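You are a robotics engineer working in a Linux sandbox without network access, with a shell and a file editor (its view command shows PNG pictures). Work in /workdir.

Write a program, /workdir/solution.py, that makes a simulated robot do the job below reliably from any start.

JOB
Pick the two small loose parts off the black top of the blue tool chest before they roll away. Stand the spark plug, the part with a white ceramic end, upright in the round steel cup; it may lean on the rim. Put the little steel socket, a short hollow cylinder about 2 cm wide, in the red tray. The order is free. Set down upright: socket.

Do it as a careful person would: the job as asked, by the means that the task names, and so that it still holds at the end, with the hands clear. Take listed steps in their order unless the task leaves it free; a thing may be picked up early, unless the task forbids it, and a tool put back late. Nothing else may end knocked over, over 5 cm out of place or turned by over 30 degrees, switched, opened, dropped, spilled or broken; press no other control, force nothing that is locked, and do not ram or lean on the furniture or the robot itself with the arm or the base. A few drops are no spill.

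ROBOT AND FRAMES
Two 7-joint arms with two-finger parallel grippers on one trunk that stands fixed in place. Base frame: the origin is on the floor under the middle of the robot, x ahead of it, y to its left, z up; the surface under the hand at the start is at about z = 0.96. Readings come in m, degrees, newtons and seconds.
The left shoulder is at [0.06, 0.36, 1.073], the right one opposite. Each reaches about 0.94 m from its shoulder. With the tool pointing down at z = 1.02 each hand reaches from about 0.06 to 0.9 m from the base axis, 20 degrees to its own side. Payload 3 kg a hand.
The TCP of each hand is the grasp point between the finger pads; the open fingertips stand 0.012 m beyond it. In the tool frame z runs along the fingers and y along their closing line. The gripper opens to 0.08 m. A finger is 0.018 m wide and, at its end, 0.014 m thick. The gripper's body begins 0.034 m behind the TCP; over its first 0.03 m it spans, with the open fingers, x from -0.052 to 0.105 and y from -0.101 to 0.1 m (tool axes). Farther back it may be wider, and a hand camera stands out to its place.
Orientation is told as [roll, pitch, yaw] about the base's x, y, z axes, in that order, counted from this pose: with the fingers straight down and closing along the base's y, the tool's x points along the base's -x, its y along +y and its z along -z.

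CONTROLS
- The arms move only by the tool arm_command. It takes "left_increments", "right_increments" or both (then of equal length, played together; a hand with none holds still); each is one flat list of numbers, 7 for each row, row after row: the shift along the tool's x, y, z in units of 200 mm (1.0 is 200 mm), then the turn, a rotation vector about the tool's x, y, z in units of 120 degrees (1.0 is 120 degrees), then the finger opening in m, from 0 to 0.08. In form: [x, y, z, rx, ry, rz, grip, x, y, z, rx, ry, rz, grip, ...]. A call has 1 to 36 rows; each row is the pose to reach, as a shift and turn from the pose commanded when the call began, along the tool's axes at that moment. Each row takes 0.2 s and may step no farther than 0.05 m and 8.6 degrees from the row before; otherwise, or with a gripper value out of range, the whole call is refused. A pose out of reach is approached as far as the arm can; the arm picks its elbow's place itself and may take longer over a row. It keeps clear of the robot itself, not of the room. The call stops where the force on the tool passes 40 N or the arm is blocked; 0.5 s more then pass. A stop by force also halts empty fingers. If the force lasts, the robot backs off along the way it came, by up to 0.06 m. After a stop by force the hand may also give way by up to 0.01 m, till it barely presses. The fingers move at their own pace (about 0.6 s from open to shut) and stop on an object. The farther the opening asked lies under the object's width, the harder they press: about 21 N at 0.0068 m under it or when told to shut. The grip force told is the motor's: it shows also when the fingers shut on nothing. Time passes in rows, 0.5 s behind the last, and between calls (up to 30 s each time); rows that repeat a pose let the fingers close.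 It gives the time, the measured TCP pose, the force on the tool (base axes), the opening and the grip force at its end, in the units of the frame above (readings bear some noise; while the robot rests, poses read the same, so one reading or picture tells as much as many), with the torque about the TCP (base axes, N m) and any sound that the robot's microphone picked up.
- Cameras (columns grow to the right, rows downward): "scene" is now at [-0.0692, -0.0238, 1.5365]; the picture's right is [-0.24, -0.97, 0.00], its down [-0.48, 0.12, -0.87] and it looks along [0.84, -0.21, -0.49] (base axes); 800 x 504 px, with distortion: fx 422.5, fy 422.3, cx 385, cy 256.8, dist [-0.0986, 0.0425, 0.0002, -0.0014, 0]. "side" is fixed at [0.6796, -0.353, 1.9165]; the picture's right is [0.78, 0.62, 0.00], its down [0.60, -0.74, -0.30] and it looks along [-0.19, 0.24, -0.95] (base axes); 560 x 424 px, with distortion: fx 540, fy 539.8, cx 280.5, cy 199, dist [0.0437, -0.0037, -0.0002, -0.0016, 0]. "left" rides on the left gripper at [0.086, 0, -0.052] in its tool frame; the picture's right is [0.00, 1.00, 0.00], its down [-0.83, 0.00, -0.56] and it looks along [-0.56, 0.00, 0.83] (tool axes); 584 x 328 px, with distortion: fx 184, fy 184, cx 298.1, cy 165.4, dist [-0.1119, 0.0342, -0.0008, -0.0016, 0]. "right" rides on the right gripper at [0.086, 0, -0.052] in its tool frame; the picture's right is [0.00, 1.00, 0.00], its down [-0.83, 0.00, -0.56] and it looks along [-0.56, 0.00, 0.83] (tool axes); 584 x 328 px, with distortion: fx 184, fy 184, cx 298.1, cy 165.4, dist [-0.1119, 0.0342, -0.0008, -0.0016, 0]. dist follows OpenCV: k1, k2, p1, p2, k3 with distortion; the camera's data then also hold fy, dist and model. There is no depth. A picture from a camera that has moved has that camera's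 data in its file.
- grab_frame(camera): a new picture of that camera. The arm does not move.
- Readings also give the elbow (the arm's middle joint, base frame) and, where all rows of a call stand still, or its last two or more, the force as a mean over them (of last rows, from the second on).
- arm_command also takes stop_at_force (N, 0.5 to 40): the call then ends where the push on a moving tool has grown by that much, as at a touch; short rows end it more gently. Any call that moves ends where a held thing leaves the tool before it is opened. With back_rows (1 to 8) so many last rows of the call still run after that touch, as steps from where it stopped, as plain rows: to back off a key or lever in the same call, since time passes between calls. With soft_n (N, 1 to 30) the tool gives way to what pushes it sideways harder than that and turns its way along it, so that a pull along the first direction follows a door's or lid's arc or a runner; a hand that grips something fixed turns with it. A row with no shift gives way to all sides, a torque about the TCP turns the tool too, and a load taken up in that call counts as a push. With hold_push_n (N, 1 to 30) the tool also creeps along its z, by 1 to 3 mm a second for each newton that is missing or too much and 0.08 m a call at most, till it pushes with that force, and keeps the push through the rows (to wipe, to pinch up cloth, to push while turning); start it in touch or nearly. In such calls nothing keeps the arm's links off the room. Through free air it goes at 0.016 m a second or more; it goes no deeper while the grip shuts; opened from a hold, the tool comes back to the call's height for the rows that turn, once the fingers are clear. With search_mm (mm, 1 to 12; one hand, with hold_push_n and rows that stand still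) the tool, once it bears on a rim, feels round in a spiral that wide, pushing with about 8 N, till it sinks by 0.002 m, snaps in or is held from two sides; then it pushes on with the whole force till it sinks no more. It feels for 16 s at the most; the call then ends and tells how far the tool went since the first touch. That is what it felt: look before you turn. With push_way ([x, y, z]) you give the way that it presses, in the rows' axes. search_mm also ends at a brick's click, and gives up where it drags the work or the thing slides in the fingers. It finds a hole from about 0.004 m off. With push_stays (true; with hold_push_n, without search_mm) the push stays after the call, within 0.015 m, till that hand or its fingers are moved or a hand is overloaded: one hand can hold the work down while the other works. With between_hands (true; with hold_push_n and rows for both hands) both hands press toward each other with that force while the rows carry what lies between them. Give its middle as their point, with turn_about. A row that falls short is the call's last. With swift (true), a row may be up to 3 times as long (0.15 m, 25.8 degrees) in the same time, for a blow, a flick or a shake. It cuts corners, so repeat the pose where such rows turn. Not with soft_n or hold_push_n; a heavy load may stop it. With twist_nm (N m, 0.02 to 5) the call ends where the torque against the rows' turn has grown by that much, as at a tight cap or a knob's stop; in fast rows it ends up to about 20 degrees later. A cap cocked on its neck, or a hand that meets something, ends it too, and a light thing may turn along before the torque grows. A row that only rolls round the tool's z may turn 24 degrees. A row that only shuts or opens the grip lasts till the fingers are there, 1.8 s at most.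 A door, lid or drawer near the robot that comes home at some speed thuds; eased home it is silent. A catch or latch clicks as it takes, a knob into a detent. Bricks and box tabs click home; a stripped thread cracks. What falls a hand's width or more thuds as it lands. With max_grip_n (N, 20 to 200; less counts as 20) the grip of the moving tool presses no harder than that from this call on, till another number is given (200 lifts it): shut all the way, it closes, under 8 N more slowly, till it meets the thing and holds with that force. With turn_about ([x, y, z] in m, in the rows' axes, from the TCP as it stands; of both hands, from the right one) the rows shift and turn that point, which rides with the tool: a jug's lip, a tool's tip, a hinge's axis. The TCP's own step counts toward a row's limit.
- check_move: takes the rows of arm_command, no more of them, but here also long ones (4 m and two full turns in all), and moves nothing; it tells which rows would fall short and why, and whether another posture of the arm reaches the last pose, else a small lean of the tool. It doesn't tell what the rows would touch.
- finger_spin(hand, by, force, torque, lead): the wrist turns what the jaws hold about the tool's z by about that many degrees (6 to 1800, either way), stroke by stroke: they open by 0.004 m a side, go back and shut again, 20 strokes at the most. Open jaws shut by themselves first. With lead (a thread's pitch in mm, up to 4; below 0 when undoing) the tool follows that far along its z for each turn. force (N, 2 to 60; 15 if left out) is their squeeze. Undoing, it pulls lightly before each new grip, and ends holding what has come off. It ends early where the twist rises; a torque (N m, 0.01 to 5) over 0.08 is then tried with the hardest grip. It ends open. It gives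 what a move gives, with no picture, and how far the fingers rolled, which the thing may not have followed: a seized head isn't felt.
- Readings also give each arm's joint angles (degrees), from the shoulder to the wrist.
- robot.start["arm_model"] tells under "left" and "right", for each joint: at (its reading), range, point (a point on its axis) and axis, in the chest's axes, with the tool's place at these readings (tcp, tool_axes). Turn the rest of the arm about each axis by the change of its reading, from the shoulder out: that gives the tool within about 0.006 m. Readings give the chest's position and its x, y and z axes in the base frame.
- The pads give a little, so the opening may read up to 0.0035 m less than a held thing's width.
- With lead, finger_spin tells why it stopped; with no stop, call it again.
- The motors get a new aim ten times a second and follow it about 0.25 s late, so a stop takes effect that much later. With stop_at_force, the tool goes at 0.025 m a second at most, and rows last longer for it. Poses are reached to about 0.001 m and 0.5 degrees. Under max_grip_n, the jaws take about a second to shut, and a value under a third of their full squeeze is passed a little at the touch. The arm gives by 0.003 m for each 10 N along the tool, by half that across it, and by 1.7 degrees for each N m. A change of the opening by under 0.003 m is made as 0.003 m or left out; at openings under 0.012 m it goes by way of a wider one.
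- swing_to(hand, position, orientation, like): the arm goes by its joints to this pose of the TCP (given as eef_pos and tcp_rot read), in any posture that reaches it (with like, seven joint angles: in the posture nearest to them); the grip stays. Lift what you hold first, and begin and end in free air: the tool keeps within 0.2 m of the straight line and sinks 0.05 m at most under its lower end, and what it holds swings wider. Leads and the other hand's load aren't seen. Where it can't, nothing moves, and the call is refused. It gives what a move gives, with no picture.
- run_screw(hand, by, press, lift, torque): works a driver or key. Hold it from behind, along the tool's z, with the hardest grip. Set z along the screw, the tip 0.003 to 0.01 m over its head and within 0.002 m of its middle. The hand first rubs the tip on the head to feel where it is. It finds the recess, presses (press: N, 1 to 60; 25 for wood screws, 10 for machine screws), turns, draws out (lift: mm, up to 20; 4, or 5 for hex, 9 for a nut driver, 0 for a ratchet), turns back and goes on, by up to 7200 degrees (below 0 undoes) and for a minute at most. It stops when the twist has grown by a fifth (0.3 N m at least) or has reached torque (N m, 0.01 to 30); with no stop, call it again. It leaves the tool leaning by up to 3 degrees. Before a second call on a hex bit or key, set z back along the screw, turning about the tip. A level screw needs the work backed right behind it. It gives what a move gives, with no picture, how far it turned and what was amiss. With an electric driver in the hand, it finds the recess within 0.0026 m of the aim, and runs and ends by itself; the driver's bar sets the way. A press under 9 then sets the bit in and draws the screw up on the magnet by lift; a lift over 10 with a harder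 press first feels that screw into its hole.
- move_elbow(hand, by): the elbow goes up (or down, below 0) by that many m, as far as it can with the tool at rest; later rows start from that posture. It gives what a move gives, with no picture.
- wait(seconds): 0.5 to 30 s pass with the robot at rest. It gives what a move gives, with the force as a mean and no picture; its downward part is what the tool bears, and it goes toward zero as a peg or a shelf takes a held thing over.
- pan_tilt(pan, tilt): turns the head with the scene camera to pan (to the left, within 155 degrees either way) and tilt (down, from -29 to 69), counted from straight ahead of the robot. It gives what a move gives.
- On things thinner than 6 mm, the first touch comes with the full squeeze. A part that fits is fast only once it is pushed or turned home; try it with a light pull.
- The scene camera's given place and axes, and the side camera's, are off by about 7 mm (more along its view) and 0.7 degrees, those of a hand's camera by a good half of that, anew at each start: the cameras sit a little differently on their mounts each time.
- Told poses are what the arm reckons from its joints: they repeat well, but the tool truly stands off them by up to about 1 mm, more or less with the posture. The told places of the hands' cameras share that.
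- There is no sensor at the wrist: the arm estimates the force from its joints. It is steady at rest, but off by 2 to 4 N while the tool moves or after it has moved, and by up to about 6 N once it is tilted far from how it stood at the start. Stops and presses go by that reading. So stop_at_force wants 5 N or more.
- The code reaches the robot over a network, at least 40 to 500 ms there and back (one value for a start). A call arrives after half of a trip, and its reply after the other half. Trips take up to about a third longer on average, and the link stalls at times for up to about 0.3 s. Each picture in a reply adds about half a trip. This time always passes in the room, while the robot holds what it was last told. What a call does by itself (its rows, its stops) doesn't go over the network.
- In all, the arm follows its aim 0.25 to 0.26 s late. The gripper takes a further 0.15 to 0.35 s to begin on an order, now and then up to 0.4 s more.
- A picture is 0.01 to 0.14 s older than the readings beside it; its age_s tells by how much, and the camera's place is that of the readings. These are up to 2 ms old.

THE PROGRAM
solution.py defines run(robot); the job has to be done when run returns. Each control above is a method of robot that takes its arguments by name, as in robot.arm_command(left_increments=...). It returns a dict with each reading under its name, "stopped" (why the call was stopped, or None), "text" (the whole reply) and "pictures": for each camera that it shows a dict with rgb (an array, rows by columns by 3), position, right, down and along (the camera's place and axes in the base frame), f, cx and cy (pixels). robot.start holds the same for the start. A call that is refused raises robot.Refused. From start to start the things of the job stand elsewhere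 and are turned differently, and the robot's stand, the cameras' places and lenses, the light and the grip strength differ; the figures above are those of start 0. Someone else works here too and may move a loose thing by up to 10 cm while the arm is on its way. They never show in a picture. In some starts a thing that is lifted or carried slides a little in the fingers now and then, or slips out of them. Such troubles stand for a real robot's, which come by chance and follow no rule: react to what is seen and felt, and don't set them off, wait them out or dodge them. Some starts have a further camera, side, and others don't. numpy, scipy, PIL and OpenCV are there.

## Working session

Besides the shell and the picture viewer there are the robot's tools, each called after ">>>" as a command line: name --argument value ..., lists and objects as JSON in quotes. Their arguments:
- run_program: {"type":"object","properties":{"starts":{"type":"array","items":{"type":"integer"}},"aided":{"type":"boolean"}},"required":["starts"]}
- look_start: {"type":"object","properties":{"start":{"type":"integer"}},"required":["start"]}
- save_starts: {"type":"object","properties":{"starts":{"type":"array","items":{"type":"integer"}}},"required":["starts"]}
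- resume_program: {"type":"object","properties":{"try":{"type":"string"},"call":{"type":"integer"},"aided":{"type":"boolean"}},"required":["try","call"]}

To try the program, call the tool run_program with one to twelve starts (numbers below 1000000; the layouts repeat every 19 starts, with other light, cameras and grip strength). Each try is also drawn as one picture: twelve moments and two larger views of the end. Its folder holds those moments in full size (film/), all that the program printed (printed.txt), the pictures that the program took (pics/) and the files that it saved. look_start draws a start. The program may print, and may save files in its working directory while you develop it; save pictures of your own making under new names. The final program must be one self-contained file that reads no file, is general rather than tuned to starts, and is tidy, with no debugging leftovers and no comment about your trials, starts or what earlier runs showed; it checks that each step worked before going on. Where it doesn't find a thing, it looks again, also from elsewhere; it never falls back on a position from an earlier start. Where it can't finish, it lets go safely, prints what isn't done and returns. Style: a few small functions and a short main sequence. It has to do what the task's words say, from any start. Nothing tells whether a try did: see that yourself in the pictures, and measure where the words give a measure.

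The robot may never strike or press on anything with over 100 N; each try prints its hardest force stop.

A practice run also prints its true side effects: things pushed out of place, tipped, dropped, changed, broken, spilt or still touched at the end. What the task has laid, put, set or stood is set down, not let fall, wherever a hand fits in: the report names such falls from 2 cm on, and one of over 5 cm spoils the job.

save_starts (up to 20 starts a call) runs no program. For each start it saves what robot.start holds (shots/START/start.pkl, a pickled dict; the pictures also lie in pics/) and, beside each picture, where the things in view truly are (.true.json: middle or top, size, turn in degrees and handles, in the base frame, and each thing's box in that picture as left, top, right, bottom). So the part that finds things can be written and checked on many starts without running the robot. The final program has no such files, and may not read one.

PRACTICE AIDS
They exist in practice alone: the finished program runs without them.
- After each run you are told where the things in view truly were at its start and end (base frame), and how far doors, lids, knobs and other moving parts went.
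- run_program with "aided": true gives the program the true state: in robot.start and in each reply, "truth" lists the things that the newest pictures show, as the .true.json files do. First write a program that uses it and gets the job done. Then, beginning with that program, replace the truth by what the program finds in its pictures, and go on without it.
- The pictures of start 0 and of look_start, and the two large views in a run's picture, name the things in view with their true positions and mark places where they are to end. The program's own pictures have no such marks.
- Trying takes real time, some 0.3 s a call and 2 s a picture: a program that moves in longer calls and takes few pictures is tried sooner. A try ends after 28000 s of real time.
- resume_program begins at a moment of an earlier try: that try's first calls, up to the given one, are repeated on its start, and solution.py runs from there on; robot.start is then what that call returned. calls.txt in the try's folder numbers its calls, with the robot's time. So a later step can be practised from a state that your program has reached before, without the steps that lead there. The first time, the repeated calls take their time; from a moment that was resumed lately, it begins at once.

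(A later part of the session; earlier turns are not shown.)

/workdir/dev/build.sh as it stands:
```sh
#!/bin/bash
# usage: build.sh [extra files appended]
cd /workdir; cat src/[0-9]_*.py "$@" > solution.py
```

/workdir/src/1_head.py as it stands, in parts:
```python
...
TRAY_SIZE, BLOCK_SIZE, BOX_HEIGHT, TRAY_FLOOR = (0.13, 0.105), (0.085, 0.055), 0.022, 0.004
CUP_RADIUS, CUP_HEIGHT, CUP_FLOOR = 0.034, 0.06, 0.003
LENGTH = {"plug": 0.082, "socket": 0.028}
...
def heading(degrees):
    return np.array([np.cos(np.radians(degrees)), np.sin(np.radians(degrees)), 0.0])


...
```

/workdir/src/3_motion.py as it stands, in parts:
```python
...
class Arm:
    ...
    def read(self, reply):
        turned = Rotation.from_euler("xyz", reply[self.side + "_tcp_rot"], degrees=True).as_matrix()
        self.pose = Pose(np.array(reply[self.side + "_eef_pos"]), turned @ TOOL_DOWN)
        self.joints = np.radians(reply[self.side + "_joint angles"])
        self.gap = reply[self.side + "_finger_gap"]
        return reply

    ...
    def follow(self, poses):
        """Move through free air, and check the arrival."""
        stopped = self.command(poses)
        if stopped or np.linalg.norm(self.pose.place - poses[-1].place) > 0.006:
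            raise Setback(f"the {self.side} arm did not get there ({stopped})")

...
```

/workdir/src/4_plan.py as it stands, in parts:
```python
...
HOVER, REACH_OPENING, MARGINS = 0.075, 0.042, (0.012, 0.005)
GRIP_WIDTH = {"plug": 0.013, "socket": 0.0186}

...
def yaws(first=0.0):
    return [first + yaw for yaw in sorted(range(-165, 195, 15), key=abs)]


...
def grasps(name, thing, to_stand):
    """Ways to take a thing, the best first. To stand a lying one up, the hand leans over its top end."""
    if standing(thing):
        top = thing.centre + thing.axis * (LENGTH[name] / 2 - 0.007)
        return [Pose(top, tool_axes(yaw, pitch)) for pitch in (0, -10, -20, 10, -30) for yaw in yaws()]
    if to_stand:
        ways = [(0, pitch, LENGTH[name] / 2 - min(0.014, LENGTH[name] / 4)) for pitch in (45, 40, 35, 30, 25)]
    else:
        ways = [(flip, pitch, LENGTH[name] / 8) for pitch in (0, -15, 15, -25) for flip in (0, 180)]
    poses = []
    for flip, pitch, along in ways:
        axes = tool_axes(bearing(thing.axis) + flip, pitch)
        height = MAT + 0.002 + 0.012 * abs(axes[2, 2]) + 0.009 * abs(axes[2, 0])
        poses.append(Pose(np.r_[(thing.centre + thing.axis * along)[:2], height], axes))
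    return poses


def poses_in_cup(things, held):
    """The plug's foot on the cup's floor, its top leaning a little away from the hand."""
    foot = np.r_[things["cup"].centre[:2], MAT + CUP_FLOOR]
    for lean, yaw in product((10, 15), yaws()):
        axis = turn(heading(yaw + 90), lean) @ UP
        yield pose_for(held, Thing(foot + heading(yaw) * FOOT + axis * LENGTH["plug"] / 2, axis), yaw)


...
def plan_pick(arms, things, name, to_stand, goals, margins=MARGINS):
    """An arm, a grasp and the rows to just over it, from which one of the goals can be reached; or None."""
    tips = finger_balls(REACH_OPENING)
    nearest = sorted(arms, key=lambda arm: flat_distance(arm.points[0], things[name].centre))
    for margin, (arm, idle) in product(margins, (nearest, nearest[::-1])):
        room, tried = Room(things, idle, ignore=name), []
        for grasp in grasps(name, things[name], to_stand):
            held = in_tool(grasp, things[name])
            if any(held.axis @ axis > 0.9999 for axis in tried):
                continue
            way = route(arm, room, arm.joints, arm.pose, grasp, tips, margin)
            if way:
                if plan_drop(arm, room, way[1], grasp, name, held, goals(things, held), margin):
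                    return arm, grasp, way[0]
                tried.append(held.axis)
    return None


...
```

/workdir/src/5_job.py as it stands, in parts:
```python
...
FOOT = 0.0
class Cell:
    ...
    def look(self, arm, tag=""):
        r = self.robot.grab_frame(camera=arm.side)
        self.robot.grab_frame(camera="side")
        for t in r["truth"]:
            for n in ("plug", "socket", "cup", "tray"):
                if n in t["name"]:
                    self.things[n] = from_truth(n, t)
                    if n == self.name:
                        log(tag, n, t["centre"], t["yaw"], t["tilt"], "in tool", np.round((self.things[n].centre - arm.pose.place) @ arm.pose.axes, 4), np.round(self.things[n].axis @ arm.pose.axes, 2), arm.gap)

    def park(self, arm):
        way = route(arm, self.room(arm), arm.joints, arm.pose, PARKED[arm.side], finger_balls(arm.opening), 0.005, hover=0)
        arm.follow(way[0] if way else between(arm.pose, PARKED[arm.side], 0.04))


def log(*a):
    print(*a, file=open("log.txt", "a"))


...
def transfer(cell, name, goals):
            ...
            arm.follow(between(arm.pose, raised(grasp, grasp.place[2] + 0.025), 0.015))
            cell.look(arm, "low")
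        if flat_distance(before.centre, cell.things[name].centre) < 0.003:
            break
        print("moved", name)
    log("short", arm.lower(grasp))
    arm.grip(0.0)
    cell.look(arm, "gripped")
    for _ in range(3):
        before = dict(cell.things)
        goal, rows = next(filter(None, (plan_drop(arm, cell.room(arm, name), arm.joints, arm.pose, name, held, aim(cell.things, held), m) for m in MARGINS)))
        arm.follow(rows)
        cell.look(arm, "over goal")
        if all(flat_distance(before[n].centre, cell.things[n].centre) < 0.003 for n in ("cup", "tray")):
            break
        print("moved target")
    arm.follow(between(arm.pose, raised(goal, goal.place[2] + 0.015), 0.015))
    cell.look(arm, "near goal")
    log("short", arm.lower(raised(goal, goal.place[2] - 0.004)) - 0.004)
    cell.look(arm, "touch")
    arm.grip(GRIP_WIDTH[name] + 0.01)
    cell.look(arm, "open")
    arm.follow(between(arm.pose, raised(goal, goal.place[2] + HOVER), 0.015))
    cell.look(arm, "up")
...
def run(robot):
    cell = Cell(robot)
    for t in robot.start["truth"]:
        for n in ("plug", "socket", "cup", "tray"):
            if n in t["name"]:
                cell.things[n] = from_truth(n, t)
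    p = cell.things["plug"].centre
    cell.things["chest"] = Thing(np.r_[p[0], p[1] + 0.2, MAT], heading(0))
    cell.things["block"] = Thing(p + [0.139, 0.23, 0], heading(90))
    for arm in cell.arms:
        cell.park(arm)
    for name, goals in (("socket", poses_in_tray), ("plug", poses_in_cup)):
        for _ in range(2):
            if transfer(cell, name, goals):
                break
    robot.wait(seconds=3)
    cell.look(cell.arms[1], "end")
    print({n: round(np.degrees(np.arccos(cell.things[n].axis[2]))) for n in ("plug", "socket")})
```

View /workdir/dev/z.png

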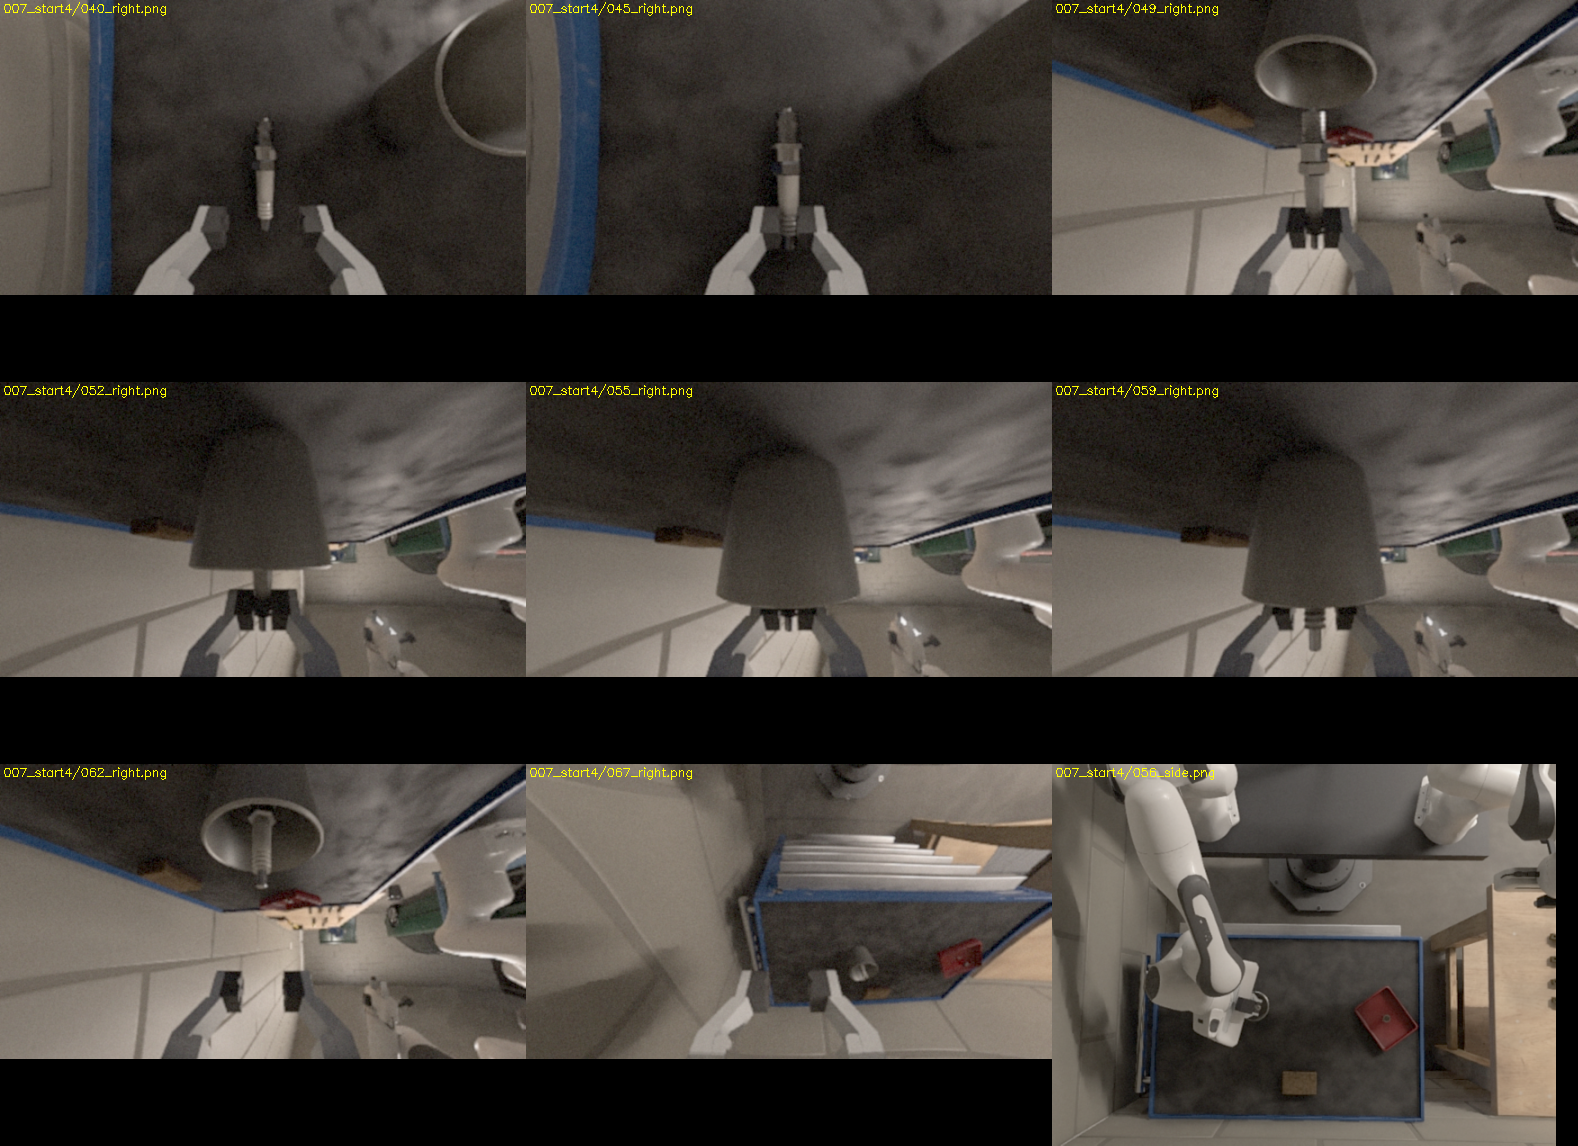

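View /workdir/runs/007_start5/film.png

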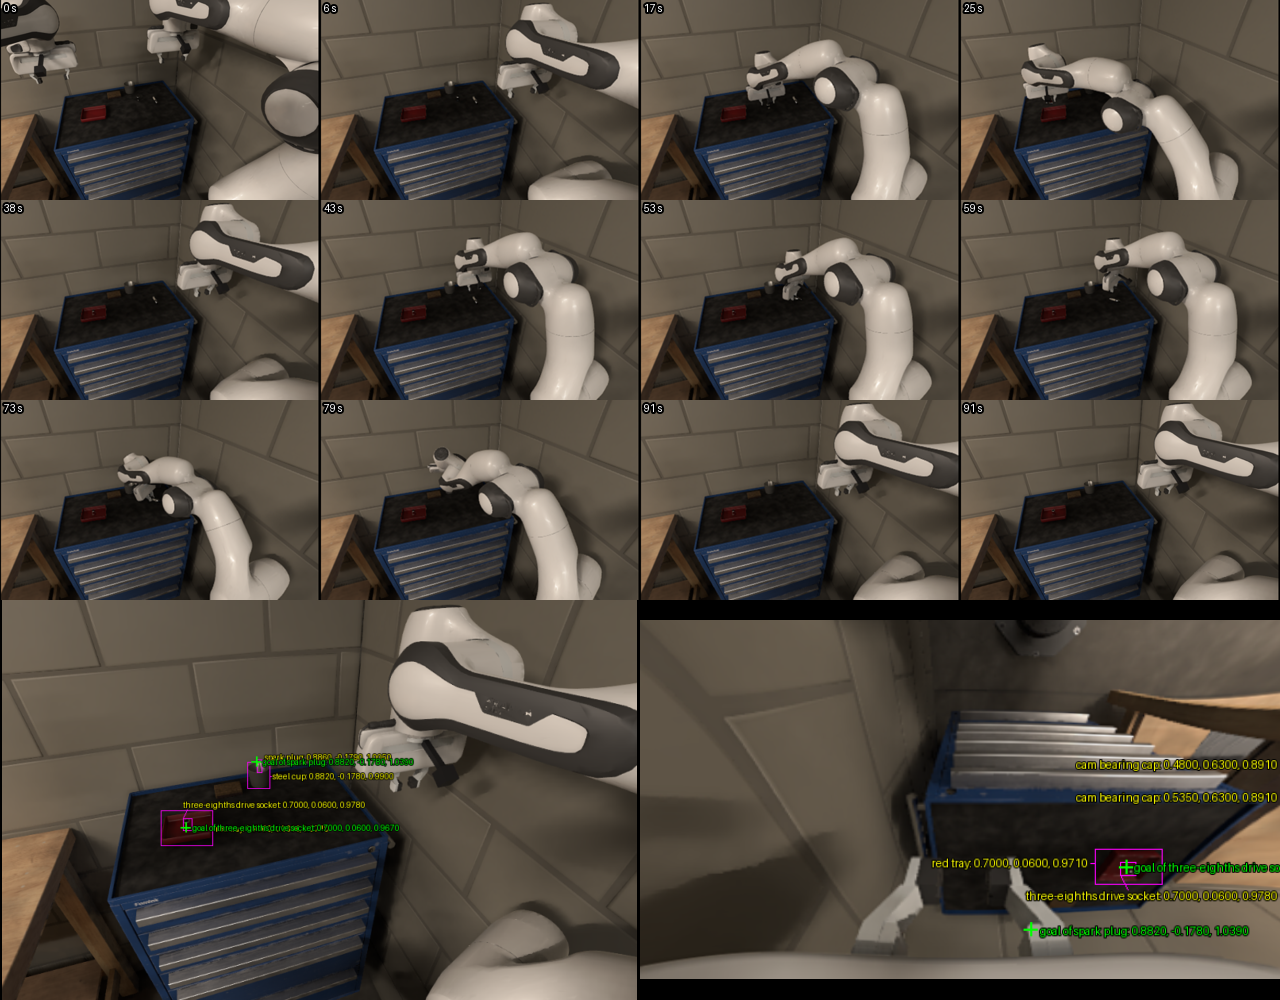

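```bash
cd /workdir
cat > dev/spy.py <<'E'


class Spy:
    def __init__(s, robot):
        s.r = robot; s.start = robot.start; s.Refused = robot.Refused; s.n = 0
    def __getattr__(s, name):
        def call(**kw):
            rep = getattr(s.r, name)(**kw); s.n += 1
            with open('spy.txt', 'a') as f:
                h = 'left' if 'left_increments' in kw or kw.get('hand') == 'left' else 'right'
                if name == 'grab_frame':
                    print(s.n, name, kw['camera'], file=f)
                    if 'truth' in rep:
                        import json; print(json.dumps({'n': s.n, 'camera': kw['camera'], 'position': rep['pictures'][kw['camera']]['position'].tolist(), 'truth': [t for t in rep['truth'] if any(k in t['name'] for k in ('plug', 'socket', 'cup', 'tray', 'block'))]}), file=open('truth.jsonl', 'a'))
                elif 't' in rep:
                    print(s.n, rep['t'], name, h, len(kw.get(h + '_increments', [])) // 7, rep[h + '_eef_pos'], rep[h + '_tcp_rot'], rep[h + '_wrist_force'], rep[h + '_joint angles'], rep[h + '_finger_gap'], rep['stopped'], [(k, v) for k, v in rep.items() if 'sound' in k or 'hear' in k], file=f)
            return rep
        return call


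plain_run = run


def run(robot):
    plain_run(Spy(robot))
E
python3 - <<'E'
s=open('src/1_head.py').read().replace('0.034, 0.06, 0.003','0.034, 0.06, 0.004'); open('src/1_head.py','w').write(s)
s=open('src/4_plan.py').read()
s=s.replace("product((10, 15), yaws())","product((3, 8, 13), yaws())").replace(" + heading(yaw) * FOOT","")
s=s.replace('''ways = [(flip, pitch, LENGTH[name] / 8) for pitch in (0, -15, 15, -25) for flip in (0, 180)]''','''ways = [(flip + skew, pitch, along * LENGTH[name]) for skew in (0, 25, -25) for pitch in (0, -15, 15, -25)
                for along in (0.15, -0.3, 0.3) for flip in (0, 180)]''')
s=s.replace('''            if any(held.axis @ axis > 0.9999 for axis in tried):''','''            if any(np.allclose(held, failed, atol=0.003) for failed in tried):''').replace("tried.append(held.axis)","tried.append(held)")
s=s.replace('GRIP_WIDTH = {"plug": 0.013, "socket": 0.0186}','GRIP_WIDTH = {"plug": 0.012, "socket": 0.019}')
open('src/4_plan.py','w').write(s)
s=open('src/5_job.py').read()
s=s.replace('''        self.robot.grab_frame(camera="side")\n''','')
s=s.replace('''        cell.look(arm, "over goal")
''','''        cell.look(arm, "over goal")
        if arm.gap < 0.005:
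            print("lost", name); cell.look(arm, "lost"); cell.park(arm); cell.robot.grab_frame(camera="scene"); cell.look(arm, "lost"); return False
''').replace("for _ in range(2):","for _ in range(3):").replace('''        arm.follow(way[0] if''','''        log("park", bool(way))
        arm.follow(way[0] if''')
s=s.replace('''    print({n: round''','''    print({n: round''')
open('src/5_job.py','w').write(s)
E
dev/build.sh dev/spy.py; python3 dev/offline.py | cut -d'|' -f1,3 | sed -n '1,4p;6,7p;14p;18,19p'
```

```text
0 | plug right yaw 0 tilt 35 gap 0.012 -> yaw -30 tilt 52 0.2s
1 | plug RELAY 1.5s right yaw 25 tilt 0 -> [ 0.677 -0.358  0.974] yaw -45 tilt 0
2 | plug right yaw 0 tilt 35 gap 0.005 -> yaw -15 tilt 52 0.1s
3 | plug right yaw 0 tilt 35 gap 0.012 -> yaw 75 tilt 52 0.2s
5 | plug RELAY 0.3s right yaw 0 tilt 0 -> [ 0.728 -0.291  0.974] yaw 45 tilt 0
6 | plug RELAY 0.5s right yaw 25 tilt 0 -> [ 0.685 -0.366  0.974] yaw -45 tilt 0
13 | plug RELAY 0.3s right yaw 25 tilt 15 -> [ 0.627 -0.358  0.976] yaw -45 tilt 15
17 | plug RELAY 0.8s right yaw 25 tilt 15 -> [ 0.685 -0.316  0.976] yaw -45 tilt 15
18 | plug RELAY 2.7s right yaw 25 tilt 0 -> [ 0.685 -0.316  0.974] yaw -45 tilt 0
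```

>>> run_program --starts '[5,1,2,3,6,8,9]' --aided true

```text
start 5: the program crashed; ended at 22 s after 14 calls; force stops 0; side effects: socket tipped; picture: runs/008_start5/film.png
truly, at the start (base frame, m): spark plug middle [0.719, -0.3, 0.969], turned 90.0 degrees; steel cup middle [0.882, -0.178, 0.99], turned 65.0 degrees; three-eighths drive socket middle [0.763, -0.204, 0.974], turned -9.0 degrees; red tray middle [0.7, 0.06, 0.971], turned 86.0 degrees
truly, at the end (base frame, m): spark plug middle [0.719, -0.3, 0.969], turned 90.0 degrees; steel cup middle [0.882, -0.178, 0.99], turned 65.0 degrees; three-eighths drive socket middle [0.72, -0.05, 0.968], turned -160.0 degrees; red tray middle [0.7, 0.06, 0.971], turned 86.0 degrees; sanding block middle [0.858, -0.07, 0.971], turned 90.0 degrees; top tool chest drawer middle [0.619, -0.1, 0.872], slid to 0.0 (shut 0.0, open 0.375); second tool chest drawer middle [0.619, -0.1, 0.779], slid to 0.0 (shut 0.0, open 0.375); third tool chest drawer middle [0.619, -0.1, 0.685], slid to 0.0 (shut 0.0, open 0.375); cam bearing cap middle [0.48, 0.63, 0.891], turned 75.0 degrees; cam bearing cap middle [0.535, 0.63, 0.891], turned 89.0 degrees
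truly, parts that move: top tool chest drawer slides from 0 (shut) to 375 (open) mm: 0 at the start, 0 to 0 on the way, 0 at the end; second tool chest drawer slides from 0 (shut) to 375 (open) mm: 0 at the start, 0 to 0 on the way, 0 at the end; third tool chest drawer slides from 0 (shut) to 375 (open) mm: 0 at the start, 0 to 0 on the way, 0 at the end; fourth tool chest drawer slides from 0 (shut) to 375 (open) mm: 0 at the start, 0 to 0 on the way, 0 at the end
moved socket
Traceback (most recent call last):
  File "solution.py", line 524, in run
    plain_run(Spy(robot))
    ~~~~~~~~~^^^^^^^^^^^^
  File "solution.py", line 495, in run
    if transfer(cell, name, goals):
       ~~~~~~~~^^^^^^^^^^^^^^^^^^^
  File "solution.py", line 463, in transfer
    arm.follow(rows)
    ~~~~~~~~~~^^^^^^
  File "solution.py", line 225, in follow
    raise Setback(f"the {self.side} arm did not get there ({stopped})")
<run_path>.Setback: the right arm did not get there (stopped in row 5 (right hand): the held thing left the tool; the commanded pose is now the measured one)

start 1: the program crashed; ended at 84 s after 56 calls; force stops 0; side effects: none; picture: runs/008_start1/film.png
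truly, at the start (base frame, m): spark plug middle [0.669, -0.35, 0.969], turned 90.0 degrees; steel cup middle [0.711, -0.237, 0.99], turned 98.0 degrees; three-eighths drive socket middle [0.639, 0.03, 0.974], turned 60.0 degrees; red tray middle [0.512, -0.008, 0.971], turned 87.0 degrees
truly, at the end (base frame, m): spark plug middle [0.711, -0.236, 1.005], turned 81.0 degrees; steel cup middle [0.711, -0.237, 0.99], turned 98.0 degrees; three-eighths drive socket middle [0.511, -0.008, 0.978], turned 60.0 degrees; red tray middle [0.512, -0.008, 0.971], turned 87.0 degrees; cam bearing cap middle [0.43, 0.58, 0.891], turned 75.0 degrees; cam bearing cap middle [0.485, 0.58, 0.891], turned 89.0 degrees; cam bearing cap middle [0.54, 0.58, 0.891], turned 103.0 degrees; cam bearing cap middle [0.43, 0.665, 0.891], turned 82.0 degrees; top tool chest drawer middle [0.569, -0.15, 0.872], slid to 0.0 (shut 0.0, open 0.375); cam bearing cap middle [0.485, 0.665, 0.891], turned 96.0 degrees; cam bearing cap middle [0.595, 0.58, 0.891], turned 87.0 degrees; cam bearing cap middle [0.54, 0.665, 0.891], turned 80.0 degrees
truly, parts that move: top tool chest drawer slides from 0 (shut) to 375 (open) mm: 0 at the start, 0 to 0 on the way, 0 at the end; second tool chest drawer slides from 0 (shut) to 375 (open) mm: 0 at the start, 0 to 0 on the way, 0 at the end; third tool chest drawer slides from 0 (shut) to 375 (open) mm: 0 at the start, 0 to 0 on the way, 0 at the end; fourth tool chest drawer slides from 0 (shut) to 375 (open) mm: 0 at the start, 0 to 0 on the way, 0 at the end
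Traceback (most recent call last):
  File "solution.py", line 524, in run
    plain_run(Spy(robot))
    ~~~~~~~~~^^^^^^^^^^^^
  File "solution.py", line 495, in run
    if transfer(cell, name, goals):
       ~~~~~~~~^^^^^^^^^^^^^^^^^^^
  File "solution.py", line 478, in transfer
    cell.park(arm)
    ~~~~~~~~~^^^^^
  File "solution.py", line 427, in park
    arm.follow(way[0] if way else between(arm.pose, PARKED[arm.side], 0.04))
    ~~~~~~~~~~^^^^^^^^^^^^^^^^^^^^^^^^^^^^^^^^^^^^^^^^^^^^^^^^^^^^^^^^^^^^^^
  File "solution.py", line 225, in follow
    raise Setback(f"the {self.side} arm did not get there ({stopped})")
<run_path>.Setback: the right arm did not get there (stopped in row 11 (right hand): the arm was blocked; the commanded pose is now the measured one)

start 2: the program ran to its end; ended at 77 s after 40 calls; force stops 0; side effects: none; picture: runs/008_start2/film.png
truly, at the start (base frame, m): spark plug middle [0.669, -0.3, 0.969], turned 90.0 degrees; steel cup middle [0.696, -0.161, 0.99], turned 164.0 degrees; three-eighths drive socket middle [0.815, -0.164, 0.974], turned 168.0 degrees; red tray middle [0.566, 0.127, 0.971], turned -5.0 degrees; top tool chest drawer middle [0.569, -0.1, 0.872], slid to 0.0 (shut 0.0, open 0.375)
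truly, at the end (base frame, m): spark plug middle [0.697, -0.16, 1.005], turned 170.0 degrees; steel cup middle [0.696, -0.161, 0.99], turned 164.0 degrees; three-eighths drive socket middle [0.567, 0.127, 0.978], turned -165.0 degrees; red tray middle [0.566, 0.127, 0.971], turned -5.0 degrees; cam bearing cap middle [0.43, 0.63, 0.891], turned 75.0 degrees; cam bearing cap middle [0.485, 0.63, 0.891], turned 89.0 degrees; cam bearing cap middle [0.54, 0.63, 0.891], turned 103.0 degrees; cam bearing cap middle [0.43, 0.715, 0.891], turned 82.0 degrees
truly, parts that move: top tool chest drawer slides from 0 (shut) to 375 (open) mm: 0 at the start, 0 to 0 on the way, 0 at the end; second tool chest drawer slides from 0 (shut) to 375 (open) mm: 0 at the start, 0 to 0 on the way, 0 at the end; third tool chest drawer slides from 0 (shut) to 375 (open) mm: 0 at the start, 0 to 0 on the way, 0 at the end
{'plug': 0, 'socket': 0}

start 3: the program crashed; ended at 21 s after 10 calls; force stops 0; side effects: none; picture: runs/008_start3/film.png
truly, at the start (base frame, m): spark plug middle [0.669, -0.3, 0.969], turned 90.0 degrees; steel cup middle [0.499, -0.151, 0.99], turned 174.0 degrees; three-eighths drive socket middle [0.738, 0.101, 0.974], turned -33.0 degrees; red tray middle [0.615, -0.087, 0.971], turned 81.0 degrees
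truly, at the end (base frame, m): spark plug middle [0.669, -0.3, 0.969], turned 90.0 degrees; steel cup middle [0.499, -0.151, 0.99], turned 174.0 degrees; three-eighths drive socket middle [0.691, 0.028, 0.974], turned -37.0 degrees; red tray middle [0.615, -0.087, 0.971], turned 81.0 degrees; sanding block middle [0.808, -0.07, 0.971], turned 90.0 degrees; top tool chest drawer middle [0.569, -0.1, 0.872], slid to 0.0 (shut 0.0, open 0.375); second tool chest drawer middle [0.569, -0.1, 0.779], slid to 0.0 (shut 0.0, open 0.375); third tool chest drawer middle [0.569, -0.1, 0.685], slid to 0.0 (shut 0.0, open 0.375)
truly, parts that move: top tool chest drawer slides from 0 (shut) to 375 (open) mm: 0 at the start, 0 to 0 on the way, 0 at the end; second tool chest drawer slides from 0 (shut) to 375 (open) mm: 0 at the start, 0 to 0 on the way, 0 at the end; third tool chest drawer slides from 0 (shut) to 375 (open) mm: 0 at the start, 0 to 0 on the way, 0 at the end
Traceback (most recent call last):
  File "solution.py", line 524, in run
    plain_run(Spy(robot))
    ~~~~~~~~~^^^^^^^^^^^^
  File "solution.py", line 495, in run
    if transfer(cell, name, goals):
       ~~~~~~~~^^^^^^^^^^^^^^^^^^^
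  File "solution.py", line 463, in transfer
    arm.follow(rows)
    ~~~~~~~~~~^^^^^^
  File "solution.py", line 225, in follow
    raise Setback(f"the {self.side} arm did not get there ({stopped})")
<run_path>.Setback: the left arm did not get there (stopped in row 9 (left hand): the held thing left the tool; the commanded pose is now the measured one)

start 6: the program crashed; ended at 66 s after 38 calls; force stops 0; side effects: pressed on wallx- with the arm or base; picture: runs/008_start6/film.png
truly, at the start (base frame, m): spark plug middle [0.669, -0.35, 0.969], turned 90.0 degrees; steel cup middle [0.733, -0.228, 0.99], turned 97.0 degrees; three-eighths drive socket middle [0.678, -0.159, 0.974], turned 5.0 degrees; red tray middle [0.515, -0.067, 0.971], turned -75.0 degrees
truly, at the end (base frame, m): spark plug middle [0.669, -0.347, 0.968], turned 44.0 degrees; steel cup middle [0.733, -0.228, 0.99], turned 97.0 degrees; three-eighths drive socket middle [0.516, -0.067, 0.978], turned -120.0 degrees; red tray middle [0.515, -0.067, 0.971], turned -75.0 degrees; cam bearing cap middle [0.43, 0.58, 0.891], turned 75.0 degrees; cam bearing cap middle [0.485, 0.58, 0.891], turned 89.0 degrees; cam bearing cap middle [0.54, 0.58, 0.891], turned 103.0 degrees; top tool chest drawer middle [0.569, -0.15, 0.872], slid to 0.0 (shut 0.0, open 0.375); cam bearing cap middle [0.43, 0.665, 0.891], turned 82.0 degrees; cam bearing cap middle [0.485, 0.665, 0.891], turned 96.0 degrees; cam bearing cap middle [0.595, 0.58, 0.891], turned 87.0 degrees; cam bearing cap middle [0.54, 0.665, 0.891], turned 80.0 degrees
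truly, parts that move: top tool chest drawer slides from 0 (shut) to 375 (open) mm: 0 at the start, 0 to 0 on the way, 0 at the end; second tool chest drawer slides from 0 (shut) to 375 (open) mm: 0 at the start, 0 to 0 on the way, 0 at the end; third tool chest drawer slides from 0 (shut) to 375 (open) mm: 0 at the start, 0 to 0 on the way, 0 at the end; fourth tool chest drawer slides from 0 (shut) to 375 (open) mm: 0 at the start, 0 to 0 on the way, 0 at the end
Traceback (most recent call last):
  File "solution.py", line 524, in run
    plain_run(Spy(robot))
    ~~~~~~~~~^^^^^^^^^^^^
  File "solution.py", line 495, in run
    if transfer(cell, name, goals):
       ~~~~~~~~^^^^^^^^^^^^^^^^^^^
  File "solution.py", line 478, in transfer
    cell.park(arm)
    ~~~~~~~~~^^^^^
  File "solution.py", line 427, in park
    arm.follow(way[0] if way else between(arm.pose, PARKED[arm.side], 0.04))
    ~~~~~~~~~~^^^^^^^^^^^^^^^^^^^^^^^^^^^^^^^^^^^^^^^^^^^^^^^^^^^^^^^^^^^^^^
  File "solution.py", line 225, in follow
    raise Setback(f"the {self.side} arm did not get there ({stopped})")
<run_path>.Setback: the right arm did not get there (stopped in row 10 (right hand): the arm was blocked (forearm on something outside); the commanded pose is now the measured one)

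start 8: the program crashed; ended at 17 s after 10 calls; force stops 0; side effects: socket tipped; picture: runs/008_start8/film.png
truly, at the start (base frame, m): spark plug middle [0.619, -0.3, 0.969], turned 90.0 degrees; steel cup middle [0.434, -0.15, 0.99], turned 51.0 degrees; three-eighths drive socket middle [0.519, -0.117, 0.974], turned -108.0 degrees; red tray middle [0.694, 0.05, 0.971], turned -172.0 degrees; sanding block middle [0.758, -0.07, 0.971], turned 90.0 degrees; top tool chest drawer middle [0.519, -0.1, 0.872], slid to 0.0 (shut 0.0, open 0.375)
truly, at the end (base frame, m): spark plug middle [0.619, -0.3, 0.969], turned 90.0 degrees; steel cup middle [0.434, -0.15, 0.99], turned 51.0 degrees; three-eighths drive socket middle [0.527, -0.088, 0.973], turned 112.0 degrees; red tray middle [0.694, 0.05, 0.971], turned -172.0 degrees; top tool chest drawer middle [0.519, -0.1, 0.872], slid to 0.0 (shut 0.0, open 0.375); sanding block middle [0.758, -0.07, 0.971], turned 90.0 degrees; second tool chest drawer middle [0.519, -0.1, 0.779], slid to 0.0 (shut 0.0, open 0.375); third tool chest drawer middle [0.519, -0.1, 0.685], slid to 0.0 (shut 0.0, open 0.375); cam bearing cap middle [0.38, 0.63, 0.891], turned 75.0 degrees; cam bearing cap middle [0.435, 0.63, 0.891], turned 89.0 degrees; cam bearing cap middle [0.49, 0.63, 0.891], turned 103.0 degrees; cam bearing cap middle [0.545, 0.63, 0.891], turned 87.0 degrees; cam bearing cap middle [0.38, 0.715, 0.891], turned 82.0 degrees; cam bearing cap middle [0.435, 0.715, 0.891], turned 96.0 degrees
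truly, parts that move: top tool chest drawer slides from 0 (shut) to 375 (open) mm: 0 at the start, 0 to 0 on the way, 0 at the end; second tool chest drawer slides from 0 (shut) to 375 (open) mm: 0 at the start, 0 to 0 on the way, 0 at the end; third tool chest drawer slides from 0 (shut) to 375 (open) mm: 0 at the start, 0 to 0 on the way, 0 at the end; fourth tool chest drawer slides from 0 (shut) to 375 (open) mm: 0 at the start, 0 to 0 on the way, 0 at the end
Traceback (most recent call last):
  File "solution.py", line 524, in run
    plain_run(Spy(robot))
    ~~~~~~~~~^^^^^^^^^^^^
  File "solution.py", line 495, in run
    if transfer(cell, name, goals):
       ~~~~~~~~^^^^^^^^^^^^^^^^^^^
  File "solution.py", line 463, in transfer
    arm.follow(rows)
    ~~~~~~~~~~^^^^^^
  File "solution.py", line 225, in follow
    raise Setback(f"the {self.side} arm did not get there ({stopped})")
<run_path>.Setback: the right arm did not get there (stopped in row 5 (right hand): the held thing left the tool; the commanded pose is now the measured one)

start 9: the program ran to its end; ended at 81 s after 44 calls; force stops 0; side effects: none; picture: runs/008_start9/film.png
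truly, at the start (base frame, m): spark plug middle [0.669, -0.3, 0.969], turned 90.0 degrees; steel cup middle [0.546, -0.16, 0.99], turned 33.0 degrees; three-eighths drive socket middle [0.747, -0.019, 0.974], turned 57.0 degrees; red tray middle [0.538, 0.145, 0.971], turned 111.0 degrees; top tool chest drawer middle [0.569, -0.1, 0.872], slid to 0.0 (shut 0.0, open 0.375)
truly, at the end (base frame, m): spark plug middle [0.547, -0.16, 1.005], turned -176.0 degrees; steel cup middle [0.546, -0.16, 0.99], turned 33.0 degrees; three-eighths drive socket middle [0.538, 0.146, 0.978], turned 60.0 degrees; red tray middle [0.538, 0.145, 0.971], turned 111.0 degrees; cam bearing cap middle [0.43, 0.63, 0.891], turned 75.0 degrees; cam bearing cap middle [0.485, 0.63, 0.891], turned 89.0 degrees; cam bearing cap middle [0.54, 0.63, 0.891], turned 103.0 degrees; cam bearing cap middle [0.43, 0.715, 0.891], turned 82.0 degrees
truly, parts that move: top tool chest drawer slides from 0 (shut) to 375 (open) mm: 0 at the start, 0 to 0 on the way, 0 at the end; second tool chest drawer slides from 0 (shut) to 375 (open) mm: 0 at the start, 0 to 0 on the way, 0 at the end; third tool chest drawer slides from 0 (shut) to 375 (open) mm: 0 at the start, 0 to 0 on the way, 0 at the end; fourth tool chest drawer slides from 0 (shut) to 375 (open) mm: 0 at the start, 0 to 0 on the way, 0 at the end
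moved socket
{'plug': 0, 'socket': 0}
```

```bash
cd /workdir && ls -R src dev | head -50 && wc -l src/*.py
```

```text
dev:
base.py
base2.py
build.sh
kin.py
lib.py
offline.py
scene0.png
scene1.png
scene2.png
sheet.py
spy.py
t.py
walls.py
z.png
zoom.py

src:
1_head.py
3_motion.py
4_plan.py
5_job.py
   53 src/1_head.py
  198 src/3_motion.py
  149 src/4_plan.py
   99 src/5_job.py
  499 total
```

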